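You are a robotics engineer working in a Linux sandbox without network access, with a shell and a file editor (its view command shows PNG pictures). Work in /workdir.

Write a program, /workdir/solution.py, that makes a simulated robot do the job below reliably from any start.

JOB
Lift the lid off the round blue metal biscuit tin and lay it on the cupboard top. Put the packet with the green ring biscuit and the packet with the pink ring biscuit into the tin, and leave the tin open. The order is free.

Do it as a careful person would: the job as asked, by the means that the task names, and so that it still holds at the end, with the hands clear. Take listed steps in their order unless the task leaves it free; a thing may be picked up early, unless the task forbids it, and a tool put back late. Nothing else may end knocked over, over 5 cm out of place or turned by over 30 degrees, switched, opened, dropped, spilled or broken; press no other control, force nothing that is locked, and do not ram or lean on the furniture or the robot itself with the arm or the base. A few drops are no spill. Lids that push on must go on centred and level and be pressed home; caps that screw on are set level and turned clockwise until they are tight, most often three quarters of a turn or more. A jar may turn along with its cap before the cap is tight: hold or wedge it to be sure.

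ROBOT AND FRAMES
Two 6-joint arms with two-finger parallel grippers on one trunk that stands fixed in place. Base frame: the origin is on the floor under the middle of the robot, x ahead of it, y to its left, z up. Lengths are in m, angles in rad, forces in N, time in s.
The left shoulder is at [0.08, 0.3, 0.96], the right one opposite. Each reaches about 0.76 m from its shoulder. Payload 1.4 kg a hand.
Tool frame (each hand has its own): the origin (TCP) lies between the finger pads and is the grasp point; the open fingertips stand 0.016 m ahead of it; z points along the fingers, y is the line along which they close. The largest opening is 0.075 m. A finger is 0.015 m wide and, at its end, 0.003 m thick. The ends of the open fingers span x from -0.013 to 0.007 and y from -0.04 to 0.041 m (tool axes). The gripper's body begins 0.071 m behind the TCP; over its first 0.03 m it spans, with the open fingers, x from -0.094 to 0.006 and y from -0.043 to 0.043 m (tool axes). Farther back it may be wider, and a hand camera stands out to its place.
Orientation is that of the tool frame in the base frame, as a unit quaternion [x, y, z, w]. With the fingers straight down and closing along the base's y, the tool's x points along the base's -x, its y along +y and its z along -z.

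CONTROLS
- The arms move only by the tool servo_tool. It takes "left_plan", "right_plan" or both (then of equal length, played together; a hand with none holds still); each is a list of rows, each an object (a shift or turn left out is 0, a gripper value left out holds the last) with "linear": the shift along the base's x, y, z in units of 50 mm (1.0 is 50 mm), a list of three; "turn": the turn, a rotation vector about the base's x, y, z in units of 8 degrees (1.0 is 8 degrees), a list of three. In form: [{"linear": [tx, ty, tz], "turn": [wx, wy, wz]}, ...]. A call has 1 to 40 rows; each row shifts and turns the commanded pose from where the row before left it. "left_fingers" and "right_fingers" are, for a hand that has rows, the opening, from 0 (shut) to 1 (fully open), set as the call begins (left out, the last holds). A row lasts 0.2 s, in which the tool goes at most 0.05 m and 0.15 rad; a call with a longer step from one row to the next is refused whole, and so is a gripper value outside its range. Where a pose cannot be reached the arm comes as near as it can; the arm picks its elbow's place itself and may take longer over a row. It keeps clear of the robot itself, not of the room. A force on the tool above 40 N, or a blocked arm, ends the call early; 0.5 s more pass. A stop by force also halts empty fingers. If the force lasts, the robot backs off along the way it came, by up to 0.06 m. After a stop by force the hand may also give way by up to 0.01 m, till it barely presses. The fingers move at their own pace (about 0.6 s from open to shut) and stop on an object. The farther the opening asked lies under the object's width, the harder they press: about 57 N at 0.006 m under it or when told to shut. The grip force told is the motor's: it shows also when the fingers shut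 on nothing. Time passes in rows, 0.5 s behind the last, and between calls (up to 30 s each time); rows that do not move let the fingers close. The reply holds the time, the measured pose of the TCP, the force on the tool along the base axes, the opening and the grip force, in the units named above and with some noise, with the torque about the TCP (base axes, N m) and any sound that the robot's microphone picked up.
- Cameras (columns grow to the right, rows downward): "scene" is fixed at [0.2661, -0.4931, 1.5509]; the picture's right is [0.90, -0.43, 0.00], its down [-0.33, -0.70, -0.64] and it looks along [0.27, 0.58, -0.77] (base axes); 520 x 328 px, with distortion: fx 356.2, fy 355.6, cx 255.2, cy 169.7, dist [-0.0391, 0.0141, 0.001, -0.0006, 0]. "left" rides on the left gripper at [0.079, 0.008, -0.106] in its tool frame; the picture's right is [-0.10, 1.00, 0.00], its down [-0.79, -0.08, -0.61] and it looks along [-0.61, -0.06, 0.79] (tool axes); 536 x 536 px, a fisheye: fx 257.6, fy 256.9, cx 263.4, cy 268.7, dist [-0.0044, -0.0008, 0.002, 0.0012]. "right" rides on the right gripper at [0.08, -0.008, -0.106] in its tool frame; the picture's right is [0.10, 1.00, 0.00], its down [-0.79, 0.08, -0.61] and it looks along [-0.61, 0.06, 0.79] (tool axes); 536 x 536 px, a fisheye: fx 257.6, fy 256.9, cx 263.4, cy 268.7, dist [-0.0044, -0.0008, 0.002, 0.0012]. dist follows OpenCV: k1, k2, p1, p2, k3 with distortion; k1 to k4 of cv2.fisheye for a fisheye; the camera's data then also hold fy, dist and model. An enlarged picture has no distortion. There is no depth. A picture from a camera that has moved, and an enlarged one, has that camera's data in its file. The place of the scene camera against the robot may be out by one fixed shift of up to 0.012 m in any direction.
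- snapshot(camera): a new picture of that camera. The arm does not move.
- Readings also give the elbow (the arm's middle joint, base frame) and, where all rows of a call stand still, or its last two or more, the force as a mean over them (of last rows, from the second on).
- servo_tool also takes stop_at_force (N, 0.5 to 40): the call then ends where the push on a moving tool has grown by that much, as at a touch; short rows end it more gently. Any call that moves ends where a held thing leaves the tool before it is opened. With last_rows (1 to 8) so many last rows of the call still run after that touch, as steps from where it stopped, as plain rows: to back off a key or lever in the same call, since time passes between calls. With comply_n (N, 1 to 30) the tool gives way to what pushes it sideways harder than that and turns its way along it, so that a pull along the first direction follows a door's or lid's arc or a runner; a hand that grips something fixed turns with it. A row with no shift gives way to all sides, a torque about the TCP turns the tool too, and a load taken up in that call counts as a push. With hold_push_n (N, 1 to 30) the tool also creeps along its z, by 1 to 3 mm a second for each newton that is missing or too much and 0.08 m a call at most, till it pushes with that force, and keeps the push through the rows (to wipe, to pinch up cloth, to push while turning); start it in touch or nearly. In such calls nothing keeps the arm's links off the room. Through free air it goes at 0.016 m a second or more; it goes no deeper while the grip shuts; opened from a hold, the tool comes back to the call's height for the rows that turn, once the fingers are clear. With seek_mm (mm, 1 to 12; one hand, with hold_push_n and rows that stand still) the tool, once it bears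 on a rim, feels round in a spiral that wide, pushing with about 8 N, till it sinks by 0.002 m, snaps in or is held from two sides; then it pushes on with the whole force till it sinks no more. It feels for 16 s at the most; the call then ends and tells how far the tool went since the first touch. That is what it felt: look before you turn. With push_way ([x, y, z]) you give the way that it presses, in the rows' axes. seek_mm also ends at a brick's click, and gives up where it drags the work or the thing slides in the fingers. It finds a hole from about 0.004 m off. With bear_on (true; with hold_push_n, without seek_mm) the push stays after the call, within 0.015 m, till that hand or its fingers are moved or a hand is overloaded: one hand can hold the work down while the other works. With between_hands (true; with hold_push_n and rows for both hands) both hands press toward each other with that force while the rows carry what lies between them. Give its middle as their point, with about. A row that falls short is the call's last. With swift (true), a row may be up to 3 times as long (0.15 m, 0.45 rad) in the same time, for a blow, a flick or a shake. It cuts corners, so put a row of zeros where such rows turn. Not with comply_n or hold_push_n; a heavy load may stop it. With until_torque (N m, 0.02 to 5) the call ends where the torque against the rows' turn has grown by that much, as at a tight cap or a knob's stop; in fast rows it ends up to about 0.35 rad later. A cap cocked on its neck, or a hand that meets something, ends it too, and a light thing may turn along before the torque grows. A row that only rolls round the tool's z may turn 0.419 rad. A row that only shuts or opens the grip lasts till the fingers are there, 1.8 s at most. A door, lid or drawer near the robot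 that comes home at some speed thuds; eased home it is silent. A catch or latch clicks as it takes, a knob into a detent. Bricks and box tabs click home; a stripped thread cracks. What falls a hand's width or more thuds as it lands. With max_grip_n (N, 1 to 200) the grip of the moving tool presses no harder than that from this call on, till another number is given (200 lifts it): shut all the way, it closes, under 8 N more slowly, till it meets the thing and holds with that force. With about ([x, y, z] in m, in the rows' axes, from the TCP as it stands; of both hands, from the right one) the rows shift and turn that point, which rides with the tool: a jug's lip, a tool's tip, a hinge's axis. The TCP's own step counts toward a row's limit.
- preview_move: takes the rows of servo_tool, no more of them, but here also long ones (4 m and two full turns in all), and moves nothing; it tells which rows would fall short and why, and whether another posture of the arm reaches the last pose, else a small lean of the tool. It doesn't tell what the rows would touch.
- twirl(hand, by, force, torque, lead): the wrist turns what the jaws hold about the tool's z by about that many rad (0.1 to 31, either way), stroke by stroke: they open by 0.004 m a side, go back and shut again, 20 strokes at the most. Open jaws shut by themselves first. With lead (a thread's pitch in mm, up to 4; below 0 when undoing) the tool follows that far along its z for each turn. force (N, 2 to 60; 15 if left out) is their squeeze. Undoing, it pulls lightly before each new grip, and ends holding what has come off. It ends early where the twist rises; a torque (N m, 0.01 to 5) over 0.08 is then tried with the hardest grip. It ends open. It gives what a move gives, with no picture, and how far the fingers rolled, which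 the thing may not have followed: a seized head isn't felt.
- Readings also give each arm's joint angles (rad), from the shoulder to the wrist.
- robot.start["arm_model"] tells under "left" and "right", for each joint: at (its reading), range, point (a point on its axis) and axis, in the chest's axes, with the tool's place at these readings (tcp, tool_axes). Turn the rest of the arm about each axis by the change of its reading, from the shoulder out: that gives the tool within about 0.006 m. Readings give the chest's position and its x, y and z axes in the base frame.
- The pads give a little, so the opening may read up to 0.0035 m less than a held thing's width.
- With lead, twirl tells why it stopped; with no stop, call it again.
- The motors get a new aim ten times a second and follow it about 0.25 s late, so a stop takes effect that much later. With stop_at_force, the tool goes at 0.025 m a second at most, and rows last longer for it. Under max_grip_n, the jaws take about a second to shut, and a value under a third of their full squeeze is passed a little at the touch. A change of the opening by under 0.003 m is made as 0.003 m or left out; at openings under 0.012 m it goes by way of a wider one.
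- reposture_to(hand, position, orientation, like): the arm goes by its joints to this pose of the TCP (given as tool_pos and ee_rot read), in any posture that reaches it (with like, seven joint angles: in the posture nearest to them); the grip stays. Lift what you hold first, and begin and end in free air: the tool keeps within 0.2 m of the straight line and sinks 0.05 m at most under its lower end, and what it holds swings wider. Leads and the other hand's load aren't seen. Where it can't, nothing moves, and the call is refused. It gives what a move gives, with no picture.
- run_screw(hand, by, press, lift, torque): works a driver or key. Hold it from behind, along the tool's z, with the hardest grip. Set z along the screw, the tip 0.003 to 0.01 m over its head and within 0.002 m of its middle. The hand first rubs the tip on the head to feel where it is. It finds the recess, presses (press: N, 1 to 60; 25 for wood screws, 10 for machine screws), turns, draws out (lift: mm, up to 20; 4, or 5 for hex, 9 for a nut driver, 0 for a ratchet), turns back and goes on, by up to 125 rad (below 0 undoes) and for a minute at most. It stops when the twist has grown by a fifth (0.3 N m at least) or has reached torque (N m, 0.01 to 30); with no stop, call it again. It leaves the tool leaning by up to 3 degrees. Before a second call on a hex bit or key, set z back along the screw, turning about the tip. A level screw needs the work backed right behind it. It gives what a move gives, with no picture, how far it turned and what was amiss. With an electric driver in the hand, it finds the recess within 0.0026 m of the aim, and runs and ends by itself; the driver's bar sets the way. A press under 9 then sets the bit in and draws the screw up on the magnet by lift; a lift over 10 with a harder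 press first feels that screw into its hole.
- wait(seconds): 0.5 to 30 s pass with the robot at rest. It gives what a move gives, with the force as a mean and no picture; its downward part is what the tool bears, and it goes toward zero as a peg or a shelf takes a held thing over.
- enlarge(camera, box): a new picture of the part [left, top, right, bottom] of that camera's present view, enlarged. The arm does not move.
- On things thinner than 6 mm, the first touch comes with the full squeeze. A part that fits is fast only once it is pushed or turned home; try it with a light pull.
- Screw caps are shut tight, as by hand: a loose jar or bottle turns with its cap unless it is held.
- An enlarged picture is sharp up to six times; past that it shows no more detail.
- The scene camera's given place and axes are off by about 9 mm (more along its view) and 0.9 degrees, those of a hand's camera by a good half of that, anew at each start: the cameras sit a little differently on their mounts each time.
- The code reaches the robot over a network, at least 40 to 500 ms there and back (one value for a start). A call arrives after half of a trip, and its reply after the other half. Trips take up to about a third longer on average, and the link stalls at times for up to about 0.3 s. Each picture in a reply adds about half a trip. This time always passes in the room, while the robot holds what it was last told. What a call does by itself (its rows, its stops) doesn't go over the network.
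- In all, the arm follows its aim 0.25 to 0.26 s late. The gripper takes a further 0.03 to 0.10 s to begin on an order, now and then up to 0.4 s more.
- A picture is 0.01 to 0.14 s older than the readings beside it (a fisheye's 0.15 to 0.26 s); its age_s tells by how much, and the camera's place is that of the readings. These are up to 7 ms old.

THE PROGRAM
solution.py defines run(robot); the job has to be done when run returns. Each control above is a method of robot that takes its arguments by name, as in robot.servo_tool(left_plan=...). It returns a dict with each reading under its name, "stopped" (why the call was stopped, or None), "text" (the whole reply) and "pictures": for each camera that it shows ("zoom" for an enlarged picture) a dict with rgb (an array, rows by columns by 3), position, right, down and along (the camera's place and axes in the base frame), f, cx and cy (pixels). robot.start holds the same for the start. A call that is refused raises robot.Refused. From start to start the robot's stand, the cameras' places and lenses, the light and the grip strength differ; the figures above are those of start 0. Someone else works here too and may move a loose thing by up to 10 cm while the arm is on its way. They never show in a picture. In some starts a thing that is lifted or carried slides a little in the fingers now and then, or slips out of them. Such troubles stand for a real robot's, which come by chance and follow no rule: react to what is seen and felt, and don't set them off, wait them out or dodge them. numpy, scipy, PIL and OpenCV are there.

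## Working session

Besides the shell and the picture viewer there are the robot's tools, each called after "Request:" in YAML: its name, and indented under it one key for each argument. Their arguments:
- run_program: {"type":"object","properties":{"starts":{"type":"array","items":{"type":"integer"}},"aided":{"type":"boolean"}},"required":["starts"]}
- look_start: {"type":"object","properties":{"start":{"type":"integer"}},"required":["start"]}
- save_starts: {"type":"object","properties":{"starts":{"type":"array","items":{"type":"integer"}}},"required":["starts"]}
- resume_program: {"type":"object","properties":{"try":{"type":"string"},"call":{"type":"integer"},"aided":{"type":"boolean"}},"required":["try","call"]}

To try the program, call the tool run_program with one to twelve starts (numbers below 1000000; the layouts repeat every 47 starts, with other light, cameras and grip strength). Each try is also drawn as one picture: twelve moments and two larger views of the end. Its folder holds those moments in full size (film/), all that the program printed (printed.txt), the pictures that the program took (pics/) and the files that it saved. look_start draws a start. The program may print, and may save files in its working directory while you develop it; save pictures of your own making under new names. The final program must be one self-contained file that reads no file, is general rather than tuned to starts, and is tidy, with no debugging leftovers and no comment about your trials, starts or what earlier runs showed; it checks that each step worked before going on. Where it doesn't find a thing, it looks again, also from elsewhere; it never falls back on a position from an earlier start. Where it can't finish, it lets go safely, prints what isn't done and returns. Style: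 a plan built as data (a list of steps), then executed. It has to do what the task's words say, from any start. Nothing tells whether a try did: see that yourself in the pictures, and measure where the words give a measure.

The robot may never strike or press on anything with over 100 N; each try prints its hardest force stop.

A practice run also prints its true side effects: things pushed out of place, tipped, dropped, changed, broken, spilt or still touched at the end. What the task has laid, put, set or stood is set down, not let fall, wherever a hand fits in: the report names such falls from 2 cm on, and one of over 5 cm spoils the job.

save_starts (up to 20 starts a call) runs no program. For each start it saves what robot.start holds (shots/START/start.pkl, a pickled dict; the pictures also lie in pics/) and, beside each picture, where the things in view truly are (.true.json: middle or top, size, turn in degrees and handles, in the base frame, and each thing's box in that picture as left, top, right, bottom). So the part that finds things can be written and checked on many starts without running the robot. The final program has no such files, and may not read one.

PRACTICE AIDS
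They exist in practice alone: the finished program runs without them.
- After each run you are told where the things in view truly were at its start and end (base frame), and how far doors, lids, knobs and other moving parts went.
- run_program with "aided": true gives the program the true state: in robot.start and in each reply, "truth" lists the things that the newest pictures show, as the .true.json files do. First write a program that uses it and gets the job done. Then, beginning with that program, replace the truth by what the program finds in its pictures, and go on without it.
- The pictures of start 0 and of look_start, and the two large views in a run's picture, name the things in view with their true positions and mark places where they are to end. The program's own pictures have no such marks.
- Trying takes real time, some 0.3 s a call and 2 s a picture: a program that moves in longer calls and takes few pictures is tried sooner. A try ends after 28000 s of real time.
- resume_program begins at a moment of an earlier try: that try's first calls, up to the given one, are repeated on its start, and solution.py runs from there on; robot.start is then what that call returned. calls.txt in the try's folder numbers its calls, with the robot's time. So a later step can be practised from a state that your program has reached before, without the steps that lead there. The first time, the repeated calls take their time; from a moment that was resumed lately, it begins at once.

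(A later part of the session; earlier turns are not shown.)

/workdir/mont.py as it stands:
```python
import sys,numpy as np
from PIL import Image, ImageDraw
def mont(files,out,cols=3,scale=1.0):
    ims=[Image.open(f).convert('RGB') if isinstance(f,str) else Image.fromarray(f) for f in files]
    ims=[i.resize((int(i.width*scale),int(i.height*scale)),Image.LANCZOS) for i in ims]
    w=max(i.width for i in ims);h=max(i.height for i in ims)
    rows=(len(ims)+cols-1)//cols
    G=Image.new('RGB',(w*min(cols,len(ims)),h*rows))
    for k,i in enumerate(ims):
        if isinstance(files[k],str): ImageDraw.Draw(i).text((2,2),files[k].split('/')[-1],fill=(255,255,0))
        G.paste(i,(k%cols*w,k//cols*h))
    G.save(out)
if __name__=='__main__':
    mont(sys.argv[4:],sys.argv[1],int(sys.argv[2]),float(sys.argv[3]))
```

Request:
run_program:
  starts: [0,2,4]
  aided: true

```text
start 0: the program ran to its end; ended at 142 s after 71 calls; force stops 0; side effects: none; picture: runs/014_start0/film.png
truly, at the start (base frame, m): biscuit tin middle [0.68, -0.05, 0.842], turned 0.0 degrees; sample packet middle [0.57, 0.08, 0.809], turned 0.0 degrees; sample packet middle [0.535, -0.01, 0.809], turned 0.0 degrees; four-ring packet middle [0.6, -0.23, 0.807], turned 0.0 degrees; lid middle [0.68, -0.05, 0.888], turned 0.0 degrees
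truly, at the end (base frame, m): biscuit tin middle [0.676, -0.05, 0.842], turned -1.0 degrees; sample packet middle [0.684, -0.08, 0.813]; sample packet middle [0.662, -0.023, 0.814]; four-ring packet middle [0.6, -0.23, 0.807], turned 0.0 degrees; lid middle [0.686, 0.255, 0.817], turned 25.0 degrees
truly, parts that move: right stock cupboard door turns from 0 (shut) to 108 (open) degrees: 0 at the start, 0 to 0 on the way, 0 at the end; left stock cupboard door turns from 0 (shut) to 108 (open) degrees: 0 at the start, 0 to 0 on the way, 0 at the end

start 2: the program ran to its end; ended at 150 s after 71 calls; force stops 0; side effects: none; picture: runs/014_start2/film.png
truly, at the start (base frame, m): biscuit tin middle [0.68, 0.0, 0.842], turned 0.0 degrees; sample packet middle [0.57, 0.13, 0.809], turned 0.0 degrees; sample packet middle [0.535, 0.04, 0.809], turned 0.0 degrees; four-ring packet middle [0.6, -0.18, 0.807], turned 0.0 degrees; lid middle [0.68, 0.0, 0.888], turned 0.0 degrees
truly, at the end (base frame, m): biscuit tin middle [0.668, 0.008, 0.842], turned 2.0 degrees; sample packet middle [0.673, 0.019, 0.816]; sample packet middle [0.645, -0.027, 0.814]; four-ring packet middle [0.6, -0.18, 0.807], turned 0.0 degrees; lid middle [0.683, 0.301, 0.817], turned 25.0 degrees
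truly, parts that move: left stock cupboard door turns from 0 (shut) to 108 (open) degrees: 0 at the start, 0 to 0 on the way, 0 at the end; right stock cupboard door turns from 0 (shut) to 108 (open) degrees: 0 at the start, 0 to 0 on the way, 0 at the end

start 4: the program ran to its end; ended at 143 s after 69 calls; force stops 0; side effects: none; picture: runs/014_start4/film.png
truly, at the start (base frame, m): biscuit tin middle [0.68, 0.05, 0.842], turned 0.0 degrees; sample packet middle [0.57, 0.18, 0.809], turned 0.0 degrees; sample packet middle [0.535, 0.09, 0.809], turned 0.0 degrees; four-ring packet middle [0.6, -0.13, 0.807], turned 0.0 degrees; lid middle [0.68, 0.05, 0.888], turned 0.0 degrees
truly, at the end (base frame, m): biscuit tin middle [0.676, 0.054, 0.842], turned 0.0 degrees; sample packet middle [0.683, 0.074, 0.819]; sample packet middle [0.662, 0.027, 0.814]; four-ring packet middle [0.6, -0.13, 0.807], turned 0.0 degrees; lid middle [0.692, 0.344, 0.817], turned 26.0 degrees
truly, parts that move: left stock cupboard door turns from 0 (shut) to 108 (open) degrees: 0 at the start, 0 to 0 on the way, 0 at the end; right stock cupboard door turns from 0 (shut) to 108 (open) degrees: 0 at the start, 0 to 0 on the way, 0 at the end
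```

```bash
cd /workdir && cut -c1-210 runs/014_start2/log.txt | grep -v "  pic\|  fit"; python3 mont.py /tmp/m.png 6 0.6 runs/014_start2/pics/0[0-9][1-9]_left.png runs/014_start2/pics/0[1-9]0_left.png
```

```text
#1 t3 l lookouts/use/wake to [0.4131 0.3028 1.0305] lean 40 err [-0.2  0.9  1. ] deg [0.2 0.1 0. ] w 0.0750 F [3.1, 0.3, 2.0]
#2 t5 l lookouts/use/wake to [0.4131 0.3028 1.0305] lean 60 err [ 0.1 -0.1  2.1] deg [-0.  -0.4  0.1] w 0.0750 F [3.5, -0.3, 3.7]
  calib True [-5.9719 -0.8361 -8.5763]
#4 t8 l survey/search to [0.53 0.2  1.06] lean 30 err [-0.8  2.5  4.8] deg [ 0.1 -0.7  0.3] w 0.0750 F [1.3, -0.6, 2.5]
  LOOK {} ok tin [ 0.6979 -0.0003  0.7968] shut tilt [ 0.  -3.5  0. ] lid None {'pink': array([0.5512, 0.0384, 0.7968]), 'green': array([0.5853, 0.129 , 0.7968]), 'yellow': array([ 0.6186, -0.1811,  0.7968])}
#8 t14 l open_tin/take_lid/search to [0.5758 0.0572 0.9768] lean 42 err [-0.9 -0.4 -5.9] deg [-0.2  0.8 -0.1] w 0.0750 F [-5.1, 2.4, -2.4]
  LOOK {} ok tin [0.6959 0.0004 0.7996] shut tilt [ 0.3 -3.4  0. ] lid None {'pink': array([0.5496, 0.0387, 0.7996]), 'green': array([0.5827, 0.1292, 0.7996]), 'yellow': array([ 0.6147, -0.1794,  0.7996])}
#10 t17 l open_tin/take_lid to [0.6913 0.0025 0.9421] lean 62 err [ 3.  -2.5  7.8] deg [-0.2 -1.  -0.1] w 0.0549 F [5.2, -2.3, 1.9]
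  LOOK {'close': True} ok tin [ 0.6982 -0.007   0.803 ] shut tilt [ 0.3 -3.4  0. ] lid None {}
#12 t20 l take_lid/grip_knob/descend to [ 0.6937 -0.0048  0.9135] lean 62 err [ 0.   0.8 -1.5] deg [-0.3  0.   0. ] w 0.0549 F [-4.2, 2.3, 1.0]
#13 t21 l take_lid/grip_knob/descend to [ 0.6937 -0.0048  0.9055] lean 62 err [-0.1  0.3  0.4] deg [-0.   0.2 -0.2] w 0.0549 F [-1.1, 1.5, 1.2]
#14 grip (0.0,) {} w 0.0199 52.5 at [ 0.6933 -0.0046  0.9051]
   HEARD pop
#15 t27 l open_tin/take_lid to [ 0.6937 -0.0048  0.9505] lean 64 err [ -4.9  -0.1 -17.2] deg [0.3 2.4 0.2] w 0.0199 F [12.7, -6.1, 0.0]
#16 t29 l open_tin/take_lid to [ 0.6937 -0.0048  0.9505] lean 64 err [2.4 0.7 1.8] deg [ 0.1 -0.1  0.3] w 0.0199 F [8.0, -4.3, -1.0]
#17 t34 l open_tin/lay_lid to [0.6979 0.2997 0.9522] lean 62 err [-5.1 -1.6 -7.4] deg [-1.   1.2 -0.2] w 0.0199 F [0.2, -0.9, -2.2]
#18 t37 l open_tin/lay_lid to [0.6979 0.2997 0.8672] lean 50 err [-1.7 -2.   6.2] deg [-0.8 -0.5 -0.3] w 0.0199 F [-7.4, 0.3, -0.2]
#19 grip (0.0,) {'force': 10} w 0.0205 13.2 at [0.6977 0.2978 0.8738]
#20 t40 l open_tin/lay_lid/descend to [0.6979 0.2997 0.8425] lean 50 err [ 1.7 -0.8  3.7] deg [-0.2 -0.4 -0.2] w 0.0205 F [-7.0, 0.2, 0.8]
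#21 t42 l open_tin/lay_lid/descend to [0.6979 0.2997 0.8345] lean 50 err [ 0.5 -0.3  0.7] deg [ 0.  -0.3 -0.1] w 0.0205 F [-2.7, 0.3, 1.4]
#22 grip (0.055,) {} w 0.0545 0.1 at [0.7007 0.2997 0.8372]
#23 t45 l open_tin/lay_lid/rise to [0.7007 0.2997 0.903 ] lean 51 err [ 3.2  0.9 -0.4] deg [ 0.4 -0.4  0.3] w 0.0545 F [7.3, -0.1, -1.8]
#24 t48 l tin_is_open to [0.5629 0.2998 0.983 ] lean 42 err [1.5 0.9 2.6] deg [ 0.5 -0.6  0.3] w 0.0545 F [5.6, 0.6, 0.7]
  LOOK {} ok tin [ 0.7001 -0.0013  0.7984] open tilt [-0.1 -3.7  0. ] lid [0.6982 0.3039 0.7984] {'green': array([0.5884, 0.1276, 0.7984])}
#26 t51 l tin_is_open/search to [0.53 0.2  1.06] lean 30 err [ 1.   1.7 10.4] deg [ 0.2 -1.5  0.1] w 0.0545 F [1.5, -0.3, 2.7]
  LOOK {} ok tin [0.6954 0.0018 0.7954] open tilt [-0.  -3.4  0. ] lid [0.6974 0.3029 0.7954] {'pink': array([0.551 , 0.0399, 0.7954]), 'green': array([0.5847, 0.1306, 0.7954]), 'yellow': array([ 0.6183, -0.178
#28 t54 l pack/take_packet/search to [0.5426 0.0609 0.9754] lean 36 err [-1.3  0.7 -2.3] deg [0.  0.7 0.2] w 0.0545 F [-4.2, 3.2, -1.7]
  LOOK {} ok tin [0.6933 0.0013 0.7996] open tilt [ 0.2 -3.5  0. ] lid [0.692  0.302  0.7996] {'pink': array([0.5493, 0.0392, 0.7996]), 'green': array([0.5827, 0.13  , 0.7996]), 'yellow': array([ 0.6134, -0.180
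#30 t58 l pack/take_packet to [0.5449 0.0415 0.8721] lean 38 err [2.1 0.2 3.3] deg [ 0.3 -0.5  0.1] w 0.0747 F [0.3, 0.5, 2.0]
  LOOK {'close': True} ok tin [ 0.6929 -0.0002  0.8001] open tilt [ 0.2 -3.5  0. ] lid [0.692  0.302  0.7996] {'pink': array([0.5481, 0.0381, 0.8001]), 'green': array([0.581 , 0.1284, 0.8001]), 'yellow': array(
#32 t61 l pack/take_packet/descend to [0.5437 0.0405 0.8256] lean 38 err [1.5 0.1 1.3] deg [ 0.1 -0.4 -0.1] w 0.0747 F [0.3, 0.3, 1.9]
#33 t62 l pack/take_packet/descend to [0.5437 0.0405 0.8176] lean 38 err [0.5 0.3 0.2] deg [-0.  -0.1  0.1] w 0.0747 F [0.4, 0.0, 1.2]
#34 grip (0.032,) {'force': 6} w 0.031 0.9 at [0.5435 0.0394 0.8164]
#35 t68 l pack/take_packet to [0.5437 0.0405 0.9276] lean 38 err [-2.9 -0.2 -7.7] deg [-0.2  1.3 -0.2] w 0.0308 F [0.8, 1.1, -2.9]
#36 t70 l pack/put_in_tin to [0.5709 0.0577 0.9801] lean 42 err [-0.2 -1.7 -0.9] deg [-0.1  0.4 -0.3] w 0.0308 F [-6.4, 2.7, -2.1]
  LOOK {} ok tin [0.6934 0.0055 0.7982] open tilt [ 0.5 -3.1  0. ] lid [0.692  0.302  0.7996] {'green': array([0.5822, 0.1334, 0.7982]), 'yellow': array([ 0.615 , -0.1748,  0.7982])}
#38 t74 l pack/put_in_tin to [ 0.6758 -0.0062  0.9282] lean 58 err [ 1.9  1.9 10.4] deg [ 0.  -1.1  0.3] w 0.0308 F [-3.0, 1.9, 1.4]
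  LOOK {'close': True} ok tin [ 0.692  -0.0034  0.7995] open tilt [ 0.5 -3.1  0. ] lid [0.692  0.302  0.7996] {'yellow': array([ 0.6157, -0.1861,  0.7995])}
#40 t79 l pack/put_in_tin/descend to [ 0.6743 -0.0148  0.8295] lean 53 err [ 0.4 -0.1  2.7] deg [-0.  -0.2  0.1] w 0.0308 F [-0.7, 0.2, 2.4]
#41 t81 l pack/put_in_tin/descend to [ 0.6743 -0.0148  0.8215] lean 53 err [ 0.5 -0.3 -1.3] deg [ 0.  -0.3  0.1] w 0.0308 F [-2.5, 0.7, 1.1]
#42 grip (0.058,) {} w 0.0578 0.1 at [ 0.6749 -0.0142  0.8201]
#43 t86 l pack/put_in_tin to [ 0.6743 -0.0148  0.9295] lean 59 err [ -3.8   0.8 -11.3] deg [-0.   1.7 -0. ] w 0.0578 F [1.8, -1.8, -0.7]
#44 t91 l is_packed/search to [0.6367 0.1008 1.0345] lean 41 err [ 3.2 -2.7  5.5] deg [ 0.3 -1.2 -0.4] w 0.0578 F [5.4, -1.3, 0.8]
  LOOK {} NONE tin [ 0.692  -0.0034  0.7995] open tilt [ 0.5 -3.1  0. ] lid [0.692  0.302  0.7996] 
#46 t96 l is_packed/search to [0.53 0.2  1.06] lean 30 err [-0.2 -1.6 -0.6] deg [-0.7  0.5  0. ] w 0.0578 F [-1.5, 0.6, -4.1]
  LOOK {} ok tin [ 0.6905 -0.0006  0.8041] open tilt [-0.1 -1.8  0. ] lid [0.706  0.306  0.8041] {'pink': array([ 0.6881, -0.0233,  0.8041]), 'green': array([0.5849, 0.1301, 0.8041]), 'yellow': array([ 0.6166, 
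#48 t100 l pack/take_packet/search to [0.5543 0.0987 0.9841] lean 36 err [0.1 0.1 3.5] deg [-0.2 -0.4  0.2] w 0.0578 F [-1.3, 0.8, 0.5]
  LOOK {} ok tin [0.6892 0.0002 0.7983] open tilt [ 0.3 -3.4  0. ] lid [0.6828 0.3049 0.7983] {'pink': array([ 0.694 , -0.0256,  0.7983]), 'green': array([0.5833, 0.1302, 0.7983]), 'yellow': array([ 0.6154, -0.
#50 t103 l pack/take_packet to [0.5786 0.1318 0.8708] lean 38 err [0.2 0.1 3.9] deg [ 0.3 -0.7  0.1] w 0.0749 F [0.8, 0.1, 1.3]
  LOOK {'close': True} ok tin [0.6912 0.0005 0.7983] open tilt [ 0.3 -3.4  0. ] lid [0.6828 0.3049 0.7983] {'green': array([0.5842, 0.1305, 0.7983])}
#52 t106 l pack/take_packet/descend to [0.5794 0.1321 0.8238] lean 38 err [-0.3  0.3  2.4] deg [ 0.3 -0.2  0.1] w 0.0749 F [0.5, -0.2, 2.4]
#53 t108 l pack/take_packet/descend to [0.5794 0.1321 0.8158] lean 38 err [ 0.3  0.4 -0.5] deg [-0.  -0.2 -0.3] w 0.0749 F [-0.8, -1.6, 3.0]
#54 grip (0.032,) {'force': 6} w 0.03 0.3 at [0.5808 0.1339 0.8148]
#55 t116 l pack/take_packet to [0.5794 0.1321 0.9258] lean 38 err [-0.9  0.1 -5.6] deg [-0.2  1.2 -0.1] w 0.0302 F [-1.0, 0.3, -2.3]
#56 t118 l pack/put_in_tin to [0.5693 0.0584 0.9783] lean 42 err [-1.1 -0.4 -3.1] deg [-0.3  0.4 -0.1] w 0.0302 F [-4.2, 2.7, -1.2]
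  LOOK {} ok tin [0.6874 0.0004 0.7988] open tilt [ 0.4 -3.1  0. ] lid [0.6828 0.3049 0.7983] {'yellow': array([ 0.6131, -0.1776,  0.7988])}
#58 t122 l pack/put_in_tin to [0.6852 0.0214 0.9288] lean 57 err [ 4.3 -0.3  5.8] deg [-0.2 -1.   0.1] w 0.0302 F [5.4, -2.1, 0.5]
  LOOK {'close': True} ok tin [ 0.6902 -0.0025  0.8005] open tilt [ 0.4 -3.1  0. ] lid [0.6828 0.3049 0.7983] {'pink': array([ 0.9224, -0.0492,  0.8005]), 'yellow': array([ 0.616 , -0.1857,  0.8005])}
#62 t128 l pack/put_in_tin/descend to [0.688  0.0184 0.8365] lean 53 err [ 0.7 -1.   6.8] deg [ 0.  -0.5  0.1] w 0.0302 F [-2.6, 1.8, 1.6]
#63 t130 l pack/put_in_tin/descend to [0.688  0.0184 0.8285] lean 53 err [4.7 0.7 8.3] deg [ 0.1 -1.7  0.1] w 0.0302 F [-1.7, -0.6, 3.2]
#64 t131 l pack/put_in_tin/descend to [0.688  0.0184 0.8285] lean 53 err [ 2.9 -1.3  3.5] deg [ 0.2 -0.8 -0.5] w 0.0302 F [-0.1, -1.2, 2.0]
#65 grip (0.058,) {} w 0.0583 0.0 at [0.6897 0.0159 0.8314]
#66 t136 l pack/put_in_tin to [0.688  0.0184 0.9305] lean 58 err [-10.5   1.1 -25.3] deg [-0.3  4.1  0. ] w 0.0583 F [2.9, -1.6, -1.4]
#67 t141 l is_packed/search to [0.6349 0.1017 1.0355] lean 40 err [0.6 0.4 3.4] deg [ 0.6 -0.8  0.1] w 0.0583 F [-4.4, 0.2, -4.1]
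  LOOK {} NONE tin [ 0.6902 -0.0025  0.8005] open tilt [ 0.4 -3.1  0. ] lid [0.6828 0.3049 0.7983] 
#69 t147 l is_packed/search to [0.53 0.2  1.06] lean 30 err [-1.4 -0.5  0.1] deg [-0.8  0.1  0.3] w 0.0583 F [-7.8, 2.3, -5.4]
  LOOK {} ok tin [0.6843 0.0093 0.8049] open tilt [-0.  -1.4  0. ] lid [0.7077 0.304  0.8049] {'pink': array([ 0.6737, -0.0251,  0.8049]), 'green': array([0.7009, 0.0099, 0.8049]), 'yellow': array([ 0.6154, -0.
#71 t150 l withdraw/park to [0.4131 0.3028 1.0305] lean 10 err [ 3.3 -0.7  3.9] deg [-0.2 -0.5  0.4] w 0.0583 F [3.4, -0.3, 1.9]
```

View /tmp/m.png

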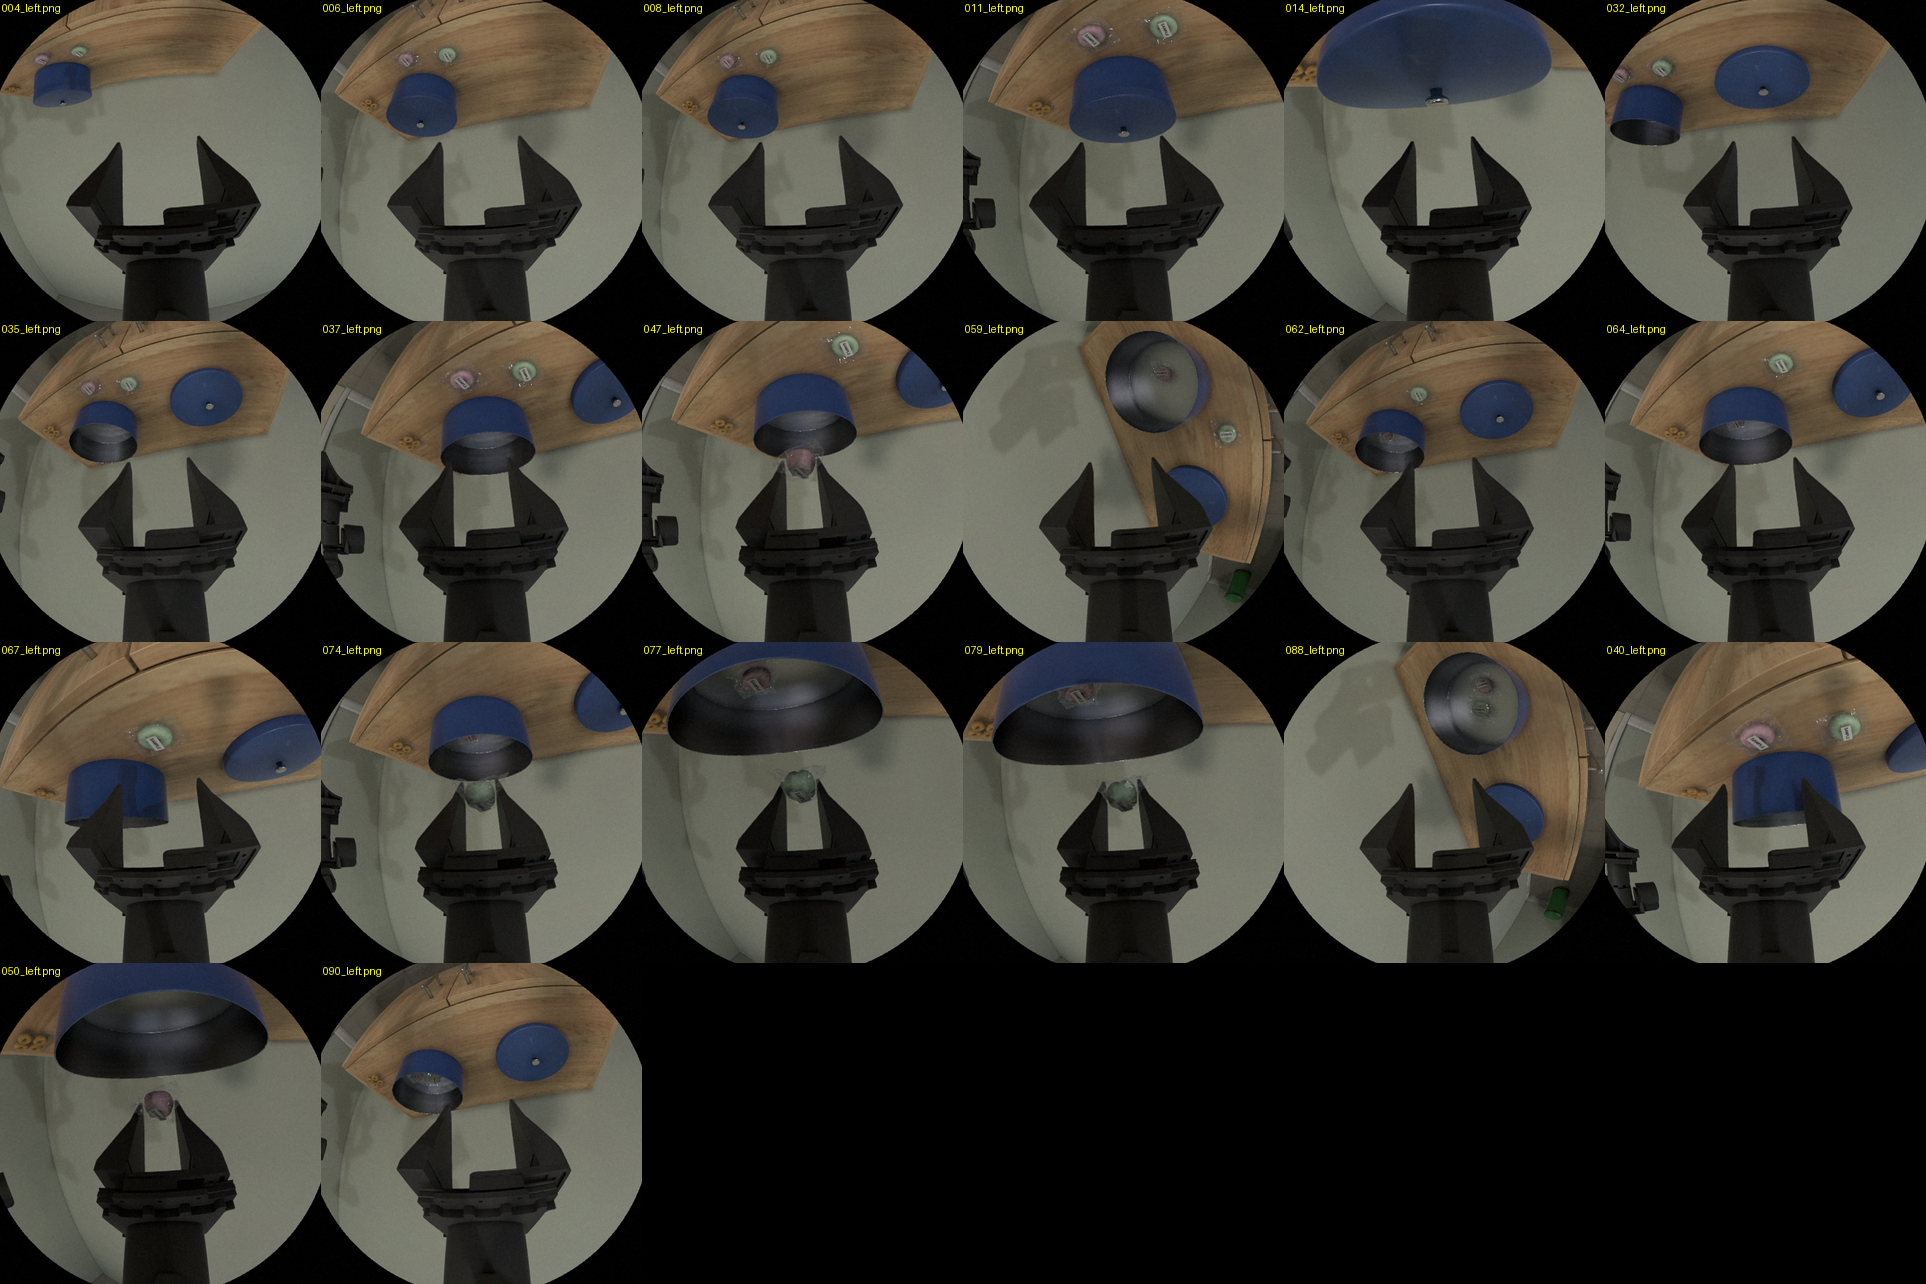

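Request:
run_program:
  starts: [1,3,5,6,7,8,9,10,11,12,13,14]
  aided: true

```text
start 1: the program ran to its end; ended at 135 s after 70 calls; force stops 0; side effects: sample packet was dropped, not set down; sample packet was let fall 15 cm into its place; picture: runs/015_start1/film.png
truly, at the start (base frame, m): biscuit tin middle [0.68, 0.05, 0.842], turned 0.0 degrees; sample packet middle [0.57, 0.18, 0.809], turned 0.0 degrees; sample packet middle [0.535, 0.09, 0.809], turned 0.0 degrees; four-ring packet middle [0.6, -0.13, 0.807], turned 0.0 degrees; lid middle [0.68, 0.05, 0.888], turned 0.0 degrees
truly, at the end (base frame, m): biscuit tin middle [0.728, 0.014, 0.842], turned -3.0 degrees; sample packet middle [0.57, 0.18, 0.809], turned 0.0 degrees; sample packet middle [0.599, -0.058, 0.812]; four-ring packet middle [0.6, -0.13, 0.807], turned 0.0 degrees; lid middle [0.689, 0.35, 0.817], turned 27.0 degrees
truly, parts that move: left stock cupboard door turns from 0 (shut) to 108 (open) degrees: 0 at the start, 0 to 0 on the way, 0 at the end; right stock cupboard door turns from 0 (shut) to 108 (open) degrees: 0 at the start, 0 to 0 on the way, 0 at the end
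pink packet in the tin: the tin is too far
pink packet in the tin: the tin is too far
pink packet in the tin: the tin is too far
Not done: pink packet in the tin

start 3: the program ran to its end; ended at 144 s after 72 calls; force stops 0; side effects: none; picture: runs/015_start3/film.png
truly, at the start (base frame, m): biscuit tin middle [0.68, -0.05, 0.842], turned 0.0 degrees; sample packet middle [0.57, 0.08, 0.809], turned 0.0 degrees; sample packet middle [0.535, -0.01, 0.809], turned 0.0 degrees; four-ring packet middle [0.6, -0.23, 0.807], turned 0.0 degrees; lid middle [0.68, -0.05, 0.888], turned 0.0 degrees
truly, at the end (base frame, m): biscuit tin middle [0.673, -0.053, 0.842], turned -1.0 degrees; sample packet middle [0.672, -0.072, 0.817]; sample packet middle [0.656, -0.024, 0.814]; four-ring packet middle [0.6, -0.23, 0.807], turned 0.0 degrees; lid middle [0.687, 0.257, 0.817], turned 24.0 degrees
truly, parts that move: left stock cupboard door turns from 0 (shut) to 108 (open) degrees: 0 at the start, 0 to 0 on the way, 0 at the end; right stock cupboard door turns from 0 (shut) to 108 (open) degrees: 0 at the start, 0 to 0 on the way, 0 at the end

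start 5: the program ran to its end; ended at 165 s after 90 calls; force stops 0; side effects: none; picture: runs/015_start5/film.png
truly, at the start (base frame, m): biscuit tin middle [0.68, 0.0, 0.842], turned 0.0 degrees; sample packet middle [0.57, 0.13, 0.809], turned 0.0 degrees; sample packet middle [0.535, 0.04, 0.809], turned 0.0 degrees; four-ring packet middle [0.6, -0.18, 0.807], turned 0.0 degrees; lid middle [0.68, 0.0, 0.888], turned 0.0 degrees
truly, at the end (base frame, m): biscuit tin middle [0.673, 0.001, 0.842], turned 1.0 degrees; sample packet middle [0.675, -0.029, 0.814]; sample packet middle [0.662, 0.028, 0.814]; four-ring packet middle [0.6, -0.18, 0.807], turned 0.0 degrees; lid middle [0.674, 0.295, 0.817], turned 29.0 degrees
truly, parts that move: left stock cupboard door turns from 0 (shut) to 108 (open) degrees: 0 at the start, 0 to 0 on the way, 0 at the end; right stock cupboard door turns from 0 (shut) to 108 (open) degrees: 0 at the start, 0 to 0 on the way, 0 at the end

start 6: the program ran to its end; ended at 193 s after 79 calls; force stops 0; side effects: none; picture: runs/015_start6/film.png
truly, at the start (base frame, m): biscuit tin middle [0.68, -0.05, 0.842], turned 0.0 degrees; sample packet middle [0.57, 0.08, 0.809], turned 0.0 degrees; sample packet middle [0.535, -0.01, 0.809], turned 0.0 degrees; four-ring packet middle [0.6, -0.23, 0.807], turned 0.0 degrees; lid middle [0.68, -0.05, 0.888], turned 0.0 degrees
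truly, at the end (base frame, m): biscuit tin middle [0.674, -0.047, 0.842], turned 0.0 degrees; sample packet middle [0.621, -0.059, 0.816]; sample packet middle [0.665, -0.025, 0.813]; four-ring packet middle [0.6, -0.23, 0.807], turned 0.0 degrees; lid middle [0.683, 0.253, 0.817], turned 25.0 degrees
truly, parts that move: left stock cupboard door turns from 0 (shut) to 108 (open) degrees: 0 at the start, 0 to 0 on the way, 0 at the end; right stock cupboard door turns from 0 (shut) to 108 (open) degrees: 0 at the start, 0 to 0 on the way, 0 at the end
              ^^^^^^^^^^^^^^^^^^^^^^^^^^^^^^^^^^^^^^^^^^^^^^^
  File "solution.py", line 622, in search
    for pose in lookouts():
                ~~~~~~~~^^
  File "solution.py", line 617, in lookouts
    yield self.wide_view(self.use(arm))
                         ~~~~~~~~^^^^^
  File "solution.py", line 544, in use
    self.withdraw()
    ~~~~~~~~~~~~~^^
  File "solution.py", line 552, in withdraw
    self.arm.park()
    ~~~~~~~~~~~~~^^
  File "solution.py", line 520, in park
    self.move(self.ready_pose(10))
    ~~~~~~~~~^^^^^^^^^^^^^^^^^^^^^
  File "solution.py", line 920, in _g
    r = f(*a, **k); after(r, *a, **k); return r
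  File "solution.py", line 435, in move
    self.play(rows + [{}], width)
    ~~~~~~~~~^^^^^^^^^^^^^^^^^^^^
  File "solution.py", line 412, in play
    reply = self.robot.servo_tool(**{self.name + "_plan": rows}, **options)
  File "solution.py", line 908, in call
    r = f(**kw); s.n += 1; _Proxy.n_ = s.n
           ~~~~~~~~~~~~^^
Refused: row 1 steps farther than a row can; nothing moved

start 7: the program ran to its end; ended at 157 s after 66 calls; force stops 0; side effects: none; picture: runs/015_start7/film.png
truly, at the start (base frame, m): biscuit tin middle [0.68, 0.05, 0.842], turned 0.0 degrees; sample packet middle [0.57, 0.18, 0.809], turned 0.0 degrees; sample packet middle [0.535, 0.09, 0.809], turned 0.0 degrees; four-ring packet middle [0.6, -0.13, 0.807], turned 0.0 degrees; lid middle [0.68, 0.05, 0.888], turned 0.0 degrees
truly, at the end (base frame, m): biscuit tin middle [0.675, 0.053, 0.842], turned 0.0 degrees; sample packet middle [0.676, 0.074, 0.818]; sample packet middle [0.656, 0.023, 0.814]; four-ring packet middle [0.6, -0.13, 0.807], turned 0.0 degrees; lid middle [0.686, 0.353, 0.817], turned 27.0 degrees
truly, parts that move: left stock cupboard door turns from 0 (shut) to 108 (open) degrees: 0 at the start, 0 to 0 on the way, 0 at the end; right stock cupboard door turns from 0 (shut) to 108 (open) degrees: 0 at the start, 0 to 0 on the way, 0 at the end

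start 8: the program ran to its end; ended at 144 s after 67 calls; force stops 0; side effects: none; picture: runs/015_start8/film.png
truly, at the start (base frame, m): biscuit tin middle [0.68, 0.0, 0.842], turned 0.0 degrees; sample packet middle [0.57, 0.13, 0.809], turned 0.0 degrees; sample packet middle [0.535, 0.04, 0.809], turned 0.0 degrees; four-ring packet middle [0.6, -0.18, 0.807], turned 0.0 degrees; lid middle [0.68, 0.0, 0.888], turned 0.0 degrees
truly, at the end (base frame, m): biscuit tin middle [0.674, 0.007, 0.842], turned -1.0 degrees; sample packet middle [0.681, 0.027, 0.815]; sample packet middle [0.656, -0.024, 0.814]; four-ring packet middle [0.6, -0.18, 0.807], turned 0.0 degrees; lid middle [0.677, 0.301, 0.817], turned 26.0 degrees
truly, parts that move: left stock cupboard door turns from 0 (shut) to 108 (open) degrees: 0 at the start, 0 to 0 on the way, 0 at the end; right stock cupboard door turns from 0 (shut) to 108 (open) degrees: 0 at the start, 0 to 0 on the way, 0 at the end

start 9: the program ran to its end; ended at 147 s after 72 calls; force stops 0; side effects: none; picture: runs/015_start9/film.png
truly, at the start (base frame, m): biscuit tin middle [0.68, -0.05, 0.842], turned 0.0 degrees; sample packet middle [0.57, 0.08, 0.809], turned 0.0 degrees; sample packet middle [0.535, -0.01, 0.809], turned 0.0 degrees; four-ring packet middle [0.6, -0.23, 0.807], turned 0.0 degrees; lid middle [0.68, -0.05, 0.888], turned 0.0 degrees
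truly, at the end (base frame, m): biscuit tin middle [0.673, -0.046, 0.842], turned 1.0 degrees; sample packet middle [0.672, 0.006, 0.821]; sample packet middle [0.638, 0.0, 0.813]; four-ring packet middle [0.6, -0.23, 0.807], turned 0.0 degrees; lid middle [0.676, 0.252, 0.817], turned 25.0 degrees
truly, parts that move: left stock cupboard door turns from 0 (shut) to 108 (open) degrees: 0 at the start, 0 to 0 on the way, 0 at the end; right stock cupboard door turns from 0 (shut) to 108 (open) degrees: 0 at the start, 0 to 0 on the way, 0 at the end

start 10: the program ran to its end; ended at 147 s after 67 calls; force stops 0; side effects: none; picture: runs/015_start10/film.png
truly, at the start (base frame, m): biscuit tin middle [0.68, 0.05, 0.842], turned 0.0 degrees; sample packet middle [0.57, 0.18, 0.809], turned 0.0 degrees; sample packet middle [0.535, 0.09, 0.809], turned 0.0 degrees; four-ring packet middle [0.6, -0.13, 0.807], turned 0.0 degrees; lid middle [0.68, 0.05, 0.888], turned 0.0 degrees
truly, at the end (base frame, m): biscuit tin middle [0.676, 0.054, 0.842], turned 0.0 degrees; sample packet middle [0.682, 0.071, 0.816]; sample packet middle [0.656, 0.024, 0.814]; four-ring packet middle [0.6, -0.13, 0.807], turned 0.0 degrees; lid middle [0.688, 0.343, 0.817], turned 26.0 degrees
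truly, parts that move: left stock cupboard door turns from 0 (shut) to 108 (open) degrees: 0 at the start, 0 to 0 on the way, 0 at the end; right stock cupboard door turns from 0 (shut) to 108 (open) degrees: 0 at the start, 0 to 0 on the way, 0 at the end

start 11: the program ran to its end; ended at 152 s after 70 calls; force stops 0; side effects: sample packet was dropped, not set down; sample packet was dropped, not set down; sample packet was let fall 7 cm into its place; sample packet was let fall 5 cm into its place; picture: runs/015_start11/film.png
truly, at the start (base frame, m): biscuit tin middle [0.68, 0.0, 0.842], turned 0.0 degrees; sample packet middle [0.57, 0.13, 0.809], turned 0.0 degrees; sample packet middle [0.535, 0.04, 0.809], turned 0.0 degrees; four-ring packet middle [0.6, -0.18, 0.807], turned 0.0 degrees; lid middle [0.68, 0.0, 0.888], turned 0.0 degrees
truly, at the end (base frame, m): biscuit tin middle [0.67, 0.001, 0.842], turned -2.0 degrees; sample packet middle [0.639, 0.033, 0.813]; sample packet middle [0.642, -0.048, 0.813]; four-ring packet middle [0.6, -0.18, 0.807], turned 0.0 degrees; lid middle [0.683, 0.302, 0.817], turned 26.0 degrees
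truly, parts that move: left stock cupboard door turns from 0 (shut) to 108 (open) degrees: 0 at the start, 0 to 0 on the way, 0 at the end; right stock cupboard door turns from 0 (shut) to 108 (open) degrees: 0 at the start, 0 to 0 on the way, 0 at the end

start 12: the program ran to its end; ended at 156 s after 73 calls; force stops 0; side effects: none; picture: runs/015_start12/film.png
truly, at the start (base frame, m): biscuit tin middle [0.68, -0.05, 0.842], turned 0.0 degrees; sample packet middle [0.57, 0.08, 0.809], turned 0.0 degrees; sample packet middle [0.535, -0.01, 0.809], turned 0.0 degrees; four-ring packet middle [0.6, -0.23, 0.807], turned 0.0 degrees; lid middle [0.68, -0.05, 0.888], turned 0.0 degrees
truly, at the end (base frame, m): biscuit tin middle [0.672, -0.044, 0.842], turned 0.0 degrees; sample packet middle [0.663, -0.022, 0.827]; sample packet middle [0.657, -0.019, 0.813]; four-ring packet middle [0.6, -0.23, 0.807], turned 0.0 degrees; lid middle [0.678, 0.255, 0.817], turned 26.0 degrees
truly, parts that move: left stock cupboard door turns from 0 (shut) to 108 (open) degrees: 0 at the start, 0 to 0 on the way, 0 at the end; right stock cupboard door turns from 0 (shut) to 108 (open) degrees: 0 at the start, 0 to 0 on the way, 0 at the end

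start 13: the program ran to its end; ended at 153 s after 69 calls; force stops 0; side effects: none; picture: runs/015_start13/film.png
truly, at the start (base frame, m): biscuit tin middle [0.68, 0.05, 0.842], turned 0.0 degrees; sample packet middle [0.57, 0.18, 0.809], turned 0.0 degrees; sample packet middle [0.535, 0.09, 0.809], turned 0.0 degrees; four-ring packet middle [0.6, -0.13, 0.807], turned 0.0 degrees; lid middle [0.68, 0.05, 0.888], turned 0.0 degrees
truly, at the end (base frame, m): biscuit tin middle [0.676, 0.051, 0.842], turned 0.0 degrees; sample packet middle [0.682, 0.072, 0.817]; sample packet middle [0.658, 0.024, 0.814]; four-ring packet middle [0.6, -0.13, 0.807], turned 0.0 degrees; lid middle [0.696, 0.344, 0.817], turned 26.0 degrees
truly, parts that move: left stock cupboard door turns from 0 (shut) to 108 (open) degrees: 0 at the start, 0 to 0 on the way, 0 at the end; right stock cupboard door turns from 0 (shut) to 108 (open) degrees: 0 at the start, 0 to 0 on the way, 0 at the end

start 14: the program ran to its end; ended at 145 s after 68 calls; force stops 0; side effects: none; picture: runs/015_start14/film.png
truly, at the start (base frame, m): biscuit tin middle [0.68, 0.0, 0.842], turned 0.0 degrees; sample packet middle [0.57, 0.13, 0.809], turned 0.0 degrees; sample packet middle [0.535, 0.04, 0.809], turned 0.0 degrees; four-ring packet middle [0.6, -0.18, 0.807], turned 0.0 degrees; lid middle [0.68, 0.0, 0.888], turned 0.0 degrees
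truly, at the end (base frame, m): biscuit tin middle [0.668, 0.002, 0.842], turned -2.0 degrees; sample packet middle [0.669, -0.031, 0.827]; sample packet middle [0.685, -0.04, 0.813]; four-ring packet middle [0.6, -0.18, 0.807], turned 0.0 degrees; lid middle [0.682, 0.303, 0.817], turned 26.0 degrees
truly, parts that move: left stock cupboard door turns from 0 (shut) to 108 (open) degrees: 0 at the start, 0 to 0 on the way, 0 at the end; right stock cupboard door turns from 0 (shut) to 108 (open) degrees: 0 at the start, 0 to 0 on the way, 0 at the end
```

```bash
cd /workdir && cat > lg.sh <<'E'
#!/bin/bash
# lg.sh run from to
awk -v a=$2 -v b=$3 '/^#/{n=substr($1,2)+0} n>=a&&n<=b' runs/$1/log.txt | grep -v "  fit" | sed -E 's/array//g; s/ deg \[[^]]*\]//; s/ F \[[^]]*\]//; s/(0\.[0-9]{3})[0-9]/\1/g; s/lid\[[^]]*\]\/0//; s/ +/ /g' | cut -c1-190
E
chmod +x lg.sh; ./lg.sh 015_start11 31 66
```

```text
#31 t60 l pack/take_packet/descend to [0.529 0.034 0.826 ] lean 38 err [1. 0.6 1.8] w 0.074
#32 t62 l pack/take_packet/descend to [0.529 0.034 0.818 ] lean 38 err [ 0.2 0.3 -0.7] w 0.074
#33 grip (0.032,) {'force': 6} w 0.031 1.0 at [0.530 0.035 0.817 ]
#34 t68 l pack/take_packet to [0.529 0.034 0.928 ] lean 38 err [-3.4 -0.2 -7.4] w 0.031
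#35 t71 l pack/put_in_tin to [0.554 0.050 0.980] lean 42 err [-0.4 -0.4 -1.8] w 0.031
 pic 036_left bisc[0.675, 0.002, 0.842]/0 samp[0.57, 0.13, 0.809]/0 samp[0.557, 0.053, 0.971]/None 
 LOOK {} ok tin [ 0.676 -0.003 0.8 ] open tilt [-1.3 0.7 0. ] lid [0.684 0.292 0.799] {'green': ([0.571, 0.126, 0.8 ]), 'yellow': ([ 0.595, -0.181, 0.8 ])}
#37 t74 l pack/put_in_tin to [ 0.658 -0.015 0.93 ] lean 54 err [1.2 2.2 3.9] w 0.031
 pic 038_left bisc[0.675, 0.002, 0.842]/0 samp[0.57, 0.13, 0.809]/0 samp[0.668, -0.008, 0.926]/None 
 LOOK {'close': True} ok tin [ 0.674 -0.006 0.800] open tilt [-1.3 0.7 0. ] lid [0.684 0.292 0.799] {'yellow': ([ 0.595, -0.185, 0.800])}
#39 t79 l pack/put_in_tin/descend to [ 0.656 -0.017 0.830] lean 48 err [ 1. -2.4 4.3] w 0.031
#40 t80 l pack/put_in_tin/descend to [ 0.656 -0.017 0.822] lean 48 err [ 1.4 0.8 -1.5] w 0.031
#41 grip (0.058,) {} w 0.058 0.0 at [ 0.657 -0.017 0.820]
#42 t86 l pack/put_in_tin to [ 0.656 -0.017 0.930] lean 54 err [-2.6 0.1 -6.8] w 0.058
#43 t91 l is_packed/search to [0.620 0.098 1.0358] lean 38 err [-0.1 -1. 2.8] w 0.058
 pic 044_left bisc[0.672, 0.001, 0.842]/0 samp[0.57, 0.13, 0.809]/0 samp[0.661, -0.015, 0.814]/None 
 LOOK {} NONE tin [ 0.674 -0.006 0.800] open tilt [-1.3 0.7 0. ] lid [0.684 0.292 0.799] 
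#45 t96 l is_packed/search to [0.53 0.2 1.06] lean 30 err [ 2. -2.1 0.2] w 0.058
 pic 046_left bisc[0.672, 0.001, 0.842]/0 samp[0.57, 0.13, 0.809]/0 samp[0.661, -0.015, 0.814]/None 
 LOOK {} ok tin [ 0.671 -0.007 0.795] open tilt [-1.5 0.6 0. ] lid [0.685 0.297 0.795] {'pink': ([ 0.664 , -0.030, 0.795]), 'green': ([0.570, 0.123, 0.795]), 'yellow': ([ 0.593, -0.187, 0.79
#47 t100 l pack/take_packet/search to [0.538 0.093 0.975] lean 36 err [ 1. -0. 4.1] w 0.058
 pic 048_left bisc[0.672, 0.001, 0.842]/0 samp[0.57, 0.13, 0.809]/0 samp[0.661, -0.015, 0.814]/None 
 LOOK {} ok tin [ 0.672 -0.009 0.798] open tilt [-1.5 0.5 0. ] lid [0.685 0.292 0.798] {'pink': ([ 0.619, -0.101, 0.798]), 'green': ([0.571, 0.122, 0.798]), 'yellow': ([ 0.593, -0.188, 0.798
#49 t103 l pack/take_packet to [0.566 0.123 0.871] lean 38 err [-0.5 0.8 4.8] w 0.074
 pic 050_left bisc[0.672, 0.001, 0.842]/0 samp[0.57, 0.13, 0.809]/0 samp[0.661, -0.015, 0.814]/None 
 LOOK {'close': True} ok tin [ 0.673 -0.006 0.799] open tilt [-1.5 0.5 0. ] lid [0.685 0.292 0.798] {'green': ([0.571, 0.124, 0.799]), 'yellow': ([ 0.586, -0.176, 0.799])}
#51 t106 l pack/take_packet/descend to [0.566 0.126 0.824] lean 38 err [-1.3 -0.5 1.1] w 0.074
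#52 t108 l pack/take_packet/descend to [0.566 0.126 0.816] lean 38 err [-0.4 -0.1 -0.5] w 0.074
#53 grip (0.032,) {'force': 6} w 0.031 0.8 at [0.566 0.126 0.816]
#54 t114 l pack/take_packet to [0.566 0.126 0.926] lean 38 err [-0. 0.8 -8.2] w 0.031
#55 t117 l pack/put_in_tin to [0.552 0.053 0.979] lean 42 err [-1.1 2.2 -3.9] w 0.031
 pic 056_left bisc[0.672, 0.001, 0.842]/0 samp[0.557, 0.062, 0.972]/None samp[0.661, -0.015, 0.814]/None 
 LOOK {} ok tin [ 0.671 -0.006 0.799] open tilt [-1.3 0.7 0. ] lid [0.685 0.292 0.798] {'yellow': ([ 0.593, -0.184, 0.799])}
#57 t121 l pack/put_in_tin to [ 0.653 -0.018 0.929] lean 53 err [0.2 1.9 6.6] w 0.031
 pic 058_left bisc[0.672, 0.001, 0.842]/0 samp[0.661, -0.01, 0.933]/None samp[0.661, -0.015, 0.814]/None 
 LOOK {'close': True} ok tin [ 0.671 -0.007 0.800] open tilt [-1.3 0.7 0. ] lid [0.685 0.292 0.798] {'pink': ([ 0.666, -0.028 , 0.800]), 'yellow': ([ 0.595, -0.187 , 0.800])}
#59 t125 l pack/put_in_tin/descend to [ 0.653 -0.018 0.830] lean 47 err [ 1.8 -0.4 4.1] w 0.031
#60 t127 l pack/put_in_tin/descend to [ 0.653 -0.018 0.822] lean 47 err [ 3.3 -0.5 5.5] w 0.031
#61 t129 l pack/put_in_tin/descend to [ 0.653 -0.018 0.822] lean 47 err [2.9 0.5 4.3] w 0.031
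#62 grip (0.058,) {} w 0.058 0.2 at [ 0.653 -0.017 0.821]
#63 t134 l pack/put_in_tin to [ 0.653 -0.018 0.930] lean 53 err [ -7.5 0.7 -15.6] w 0.058
#64 t139 l is_packed/search to [0.617 0.098 1.0359] lean 38 err [ 2.6 -3.1 0.2] w 0.058
 pic 065_left bisc[0.67, 0.001, 0.842]/0 samp[0.639, 0.033, 0.813]/None samp[0.642, -0.048, 0.813]/None 
 LOOK {} NONE tin [ 0.671 -0.007 0.800] open tilt [-1.3 0.7 0. ] lid [0.685 0.292 0.798] 
#66 t145 l is_packed/search to [0.53 0.2 1.06] lean 30 err [ 2.4 -1.8 -1.2] w 0.058
 pic 067_left bisc[0.67, 0.001, 0.842]/0 samp[0.639, 0.033, 0.813]/None samp[0.642, -0.048, 0.813]/None 
 LOOK {} ok tin [ 0.668 -0.007 0.795] open tilt [-1.6 0.8 0. ] lid [0.685 0.297 0.795] {'pink': ([ 0.647, -0.059, 0.795]), 'yellow': ([ 0.593, -0.186, 0.795])}
```

```bash
cd /workdir && cat > pm.sh <<'E'
#!/bin/bash
# pm.sh run first count [cols] [scale]
python3 mont.py /tmp/m.png ${4:-5} ${5:-0.6} $(ls runs/$1/pics/*.png | grep -v 000_ | tail -n +$2 | head -n $3)
E
chmod +x pm.sh; ./pm.sh 015_start11 8 15; sed -n 40,60p runs/015_start11/calls.txt | cut -c1-200
```

```text
40 80.4 s servo_tool
41 81.6 s servo_tool
42 85.5 s servo_tool
43 90.8 s servo_tool
44 91.2 s snapshot
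45 96.5 s servo_tool
46 96.8 s snapshot
47 99.8 s servo_tool
48 100.1 s snapshot
49 103.3 s servo_tool
50 103.6 s snapshot
51 106.3 s servo_tool
52 108.0 s servo_tool
53 112.0 s servo_tool
54 114.5 s servo_tool
55 117.0 s servo_tool
56 117.3 s snapshot
57 120.6 s servo_tool
58 121.0 s snapshot
59 125.1 s servo_tool
60 127.0 s servo_tool
```

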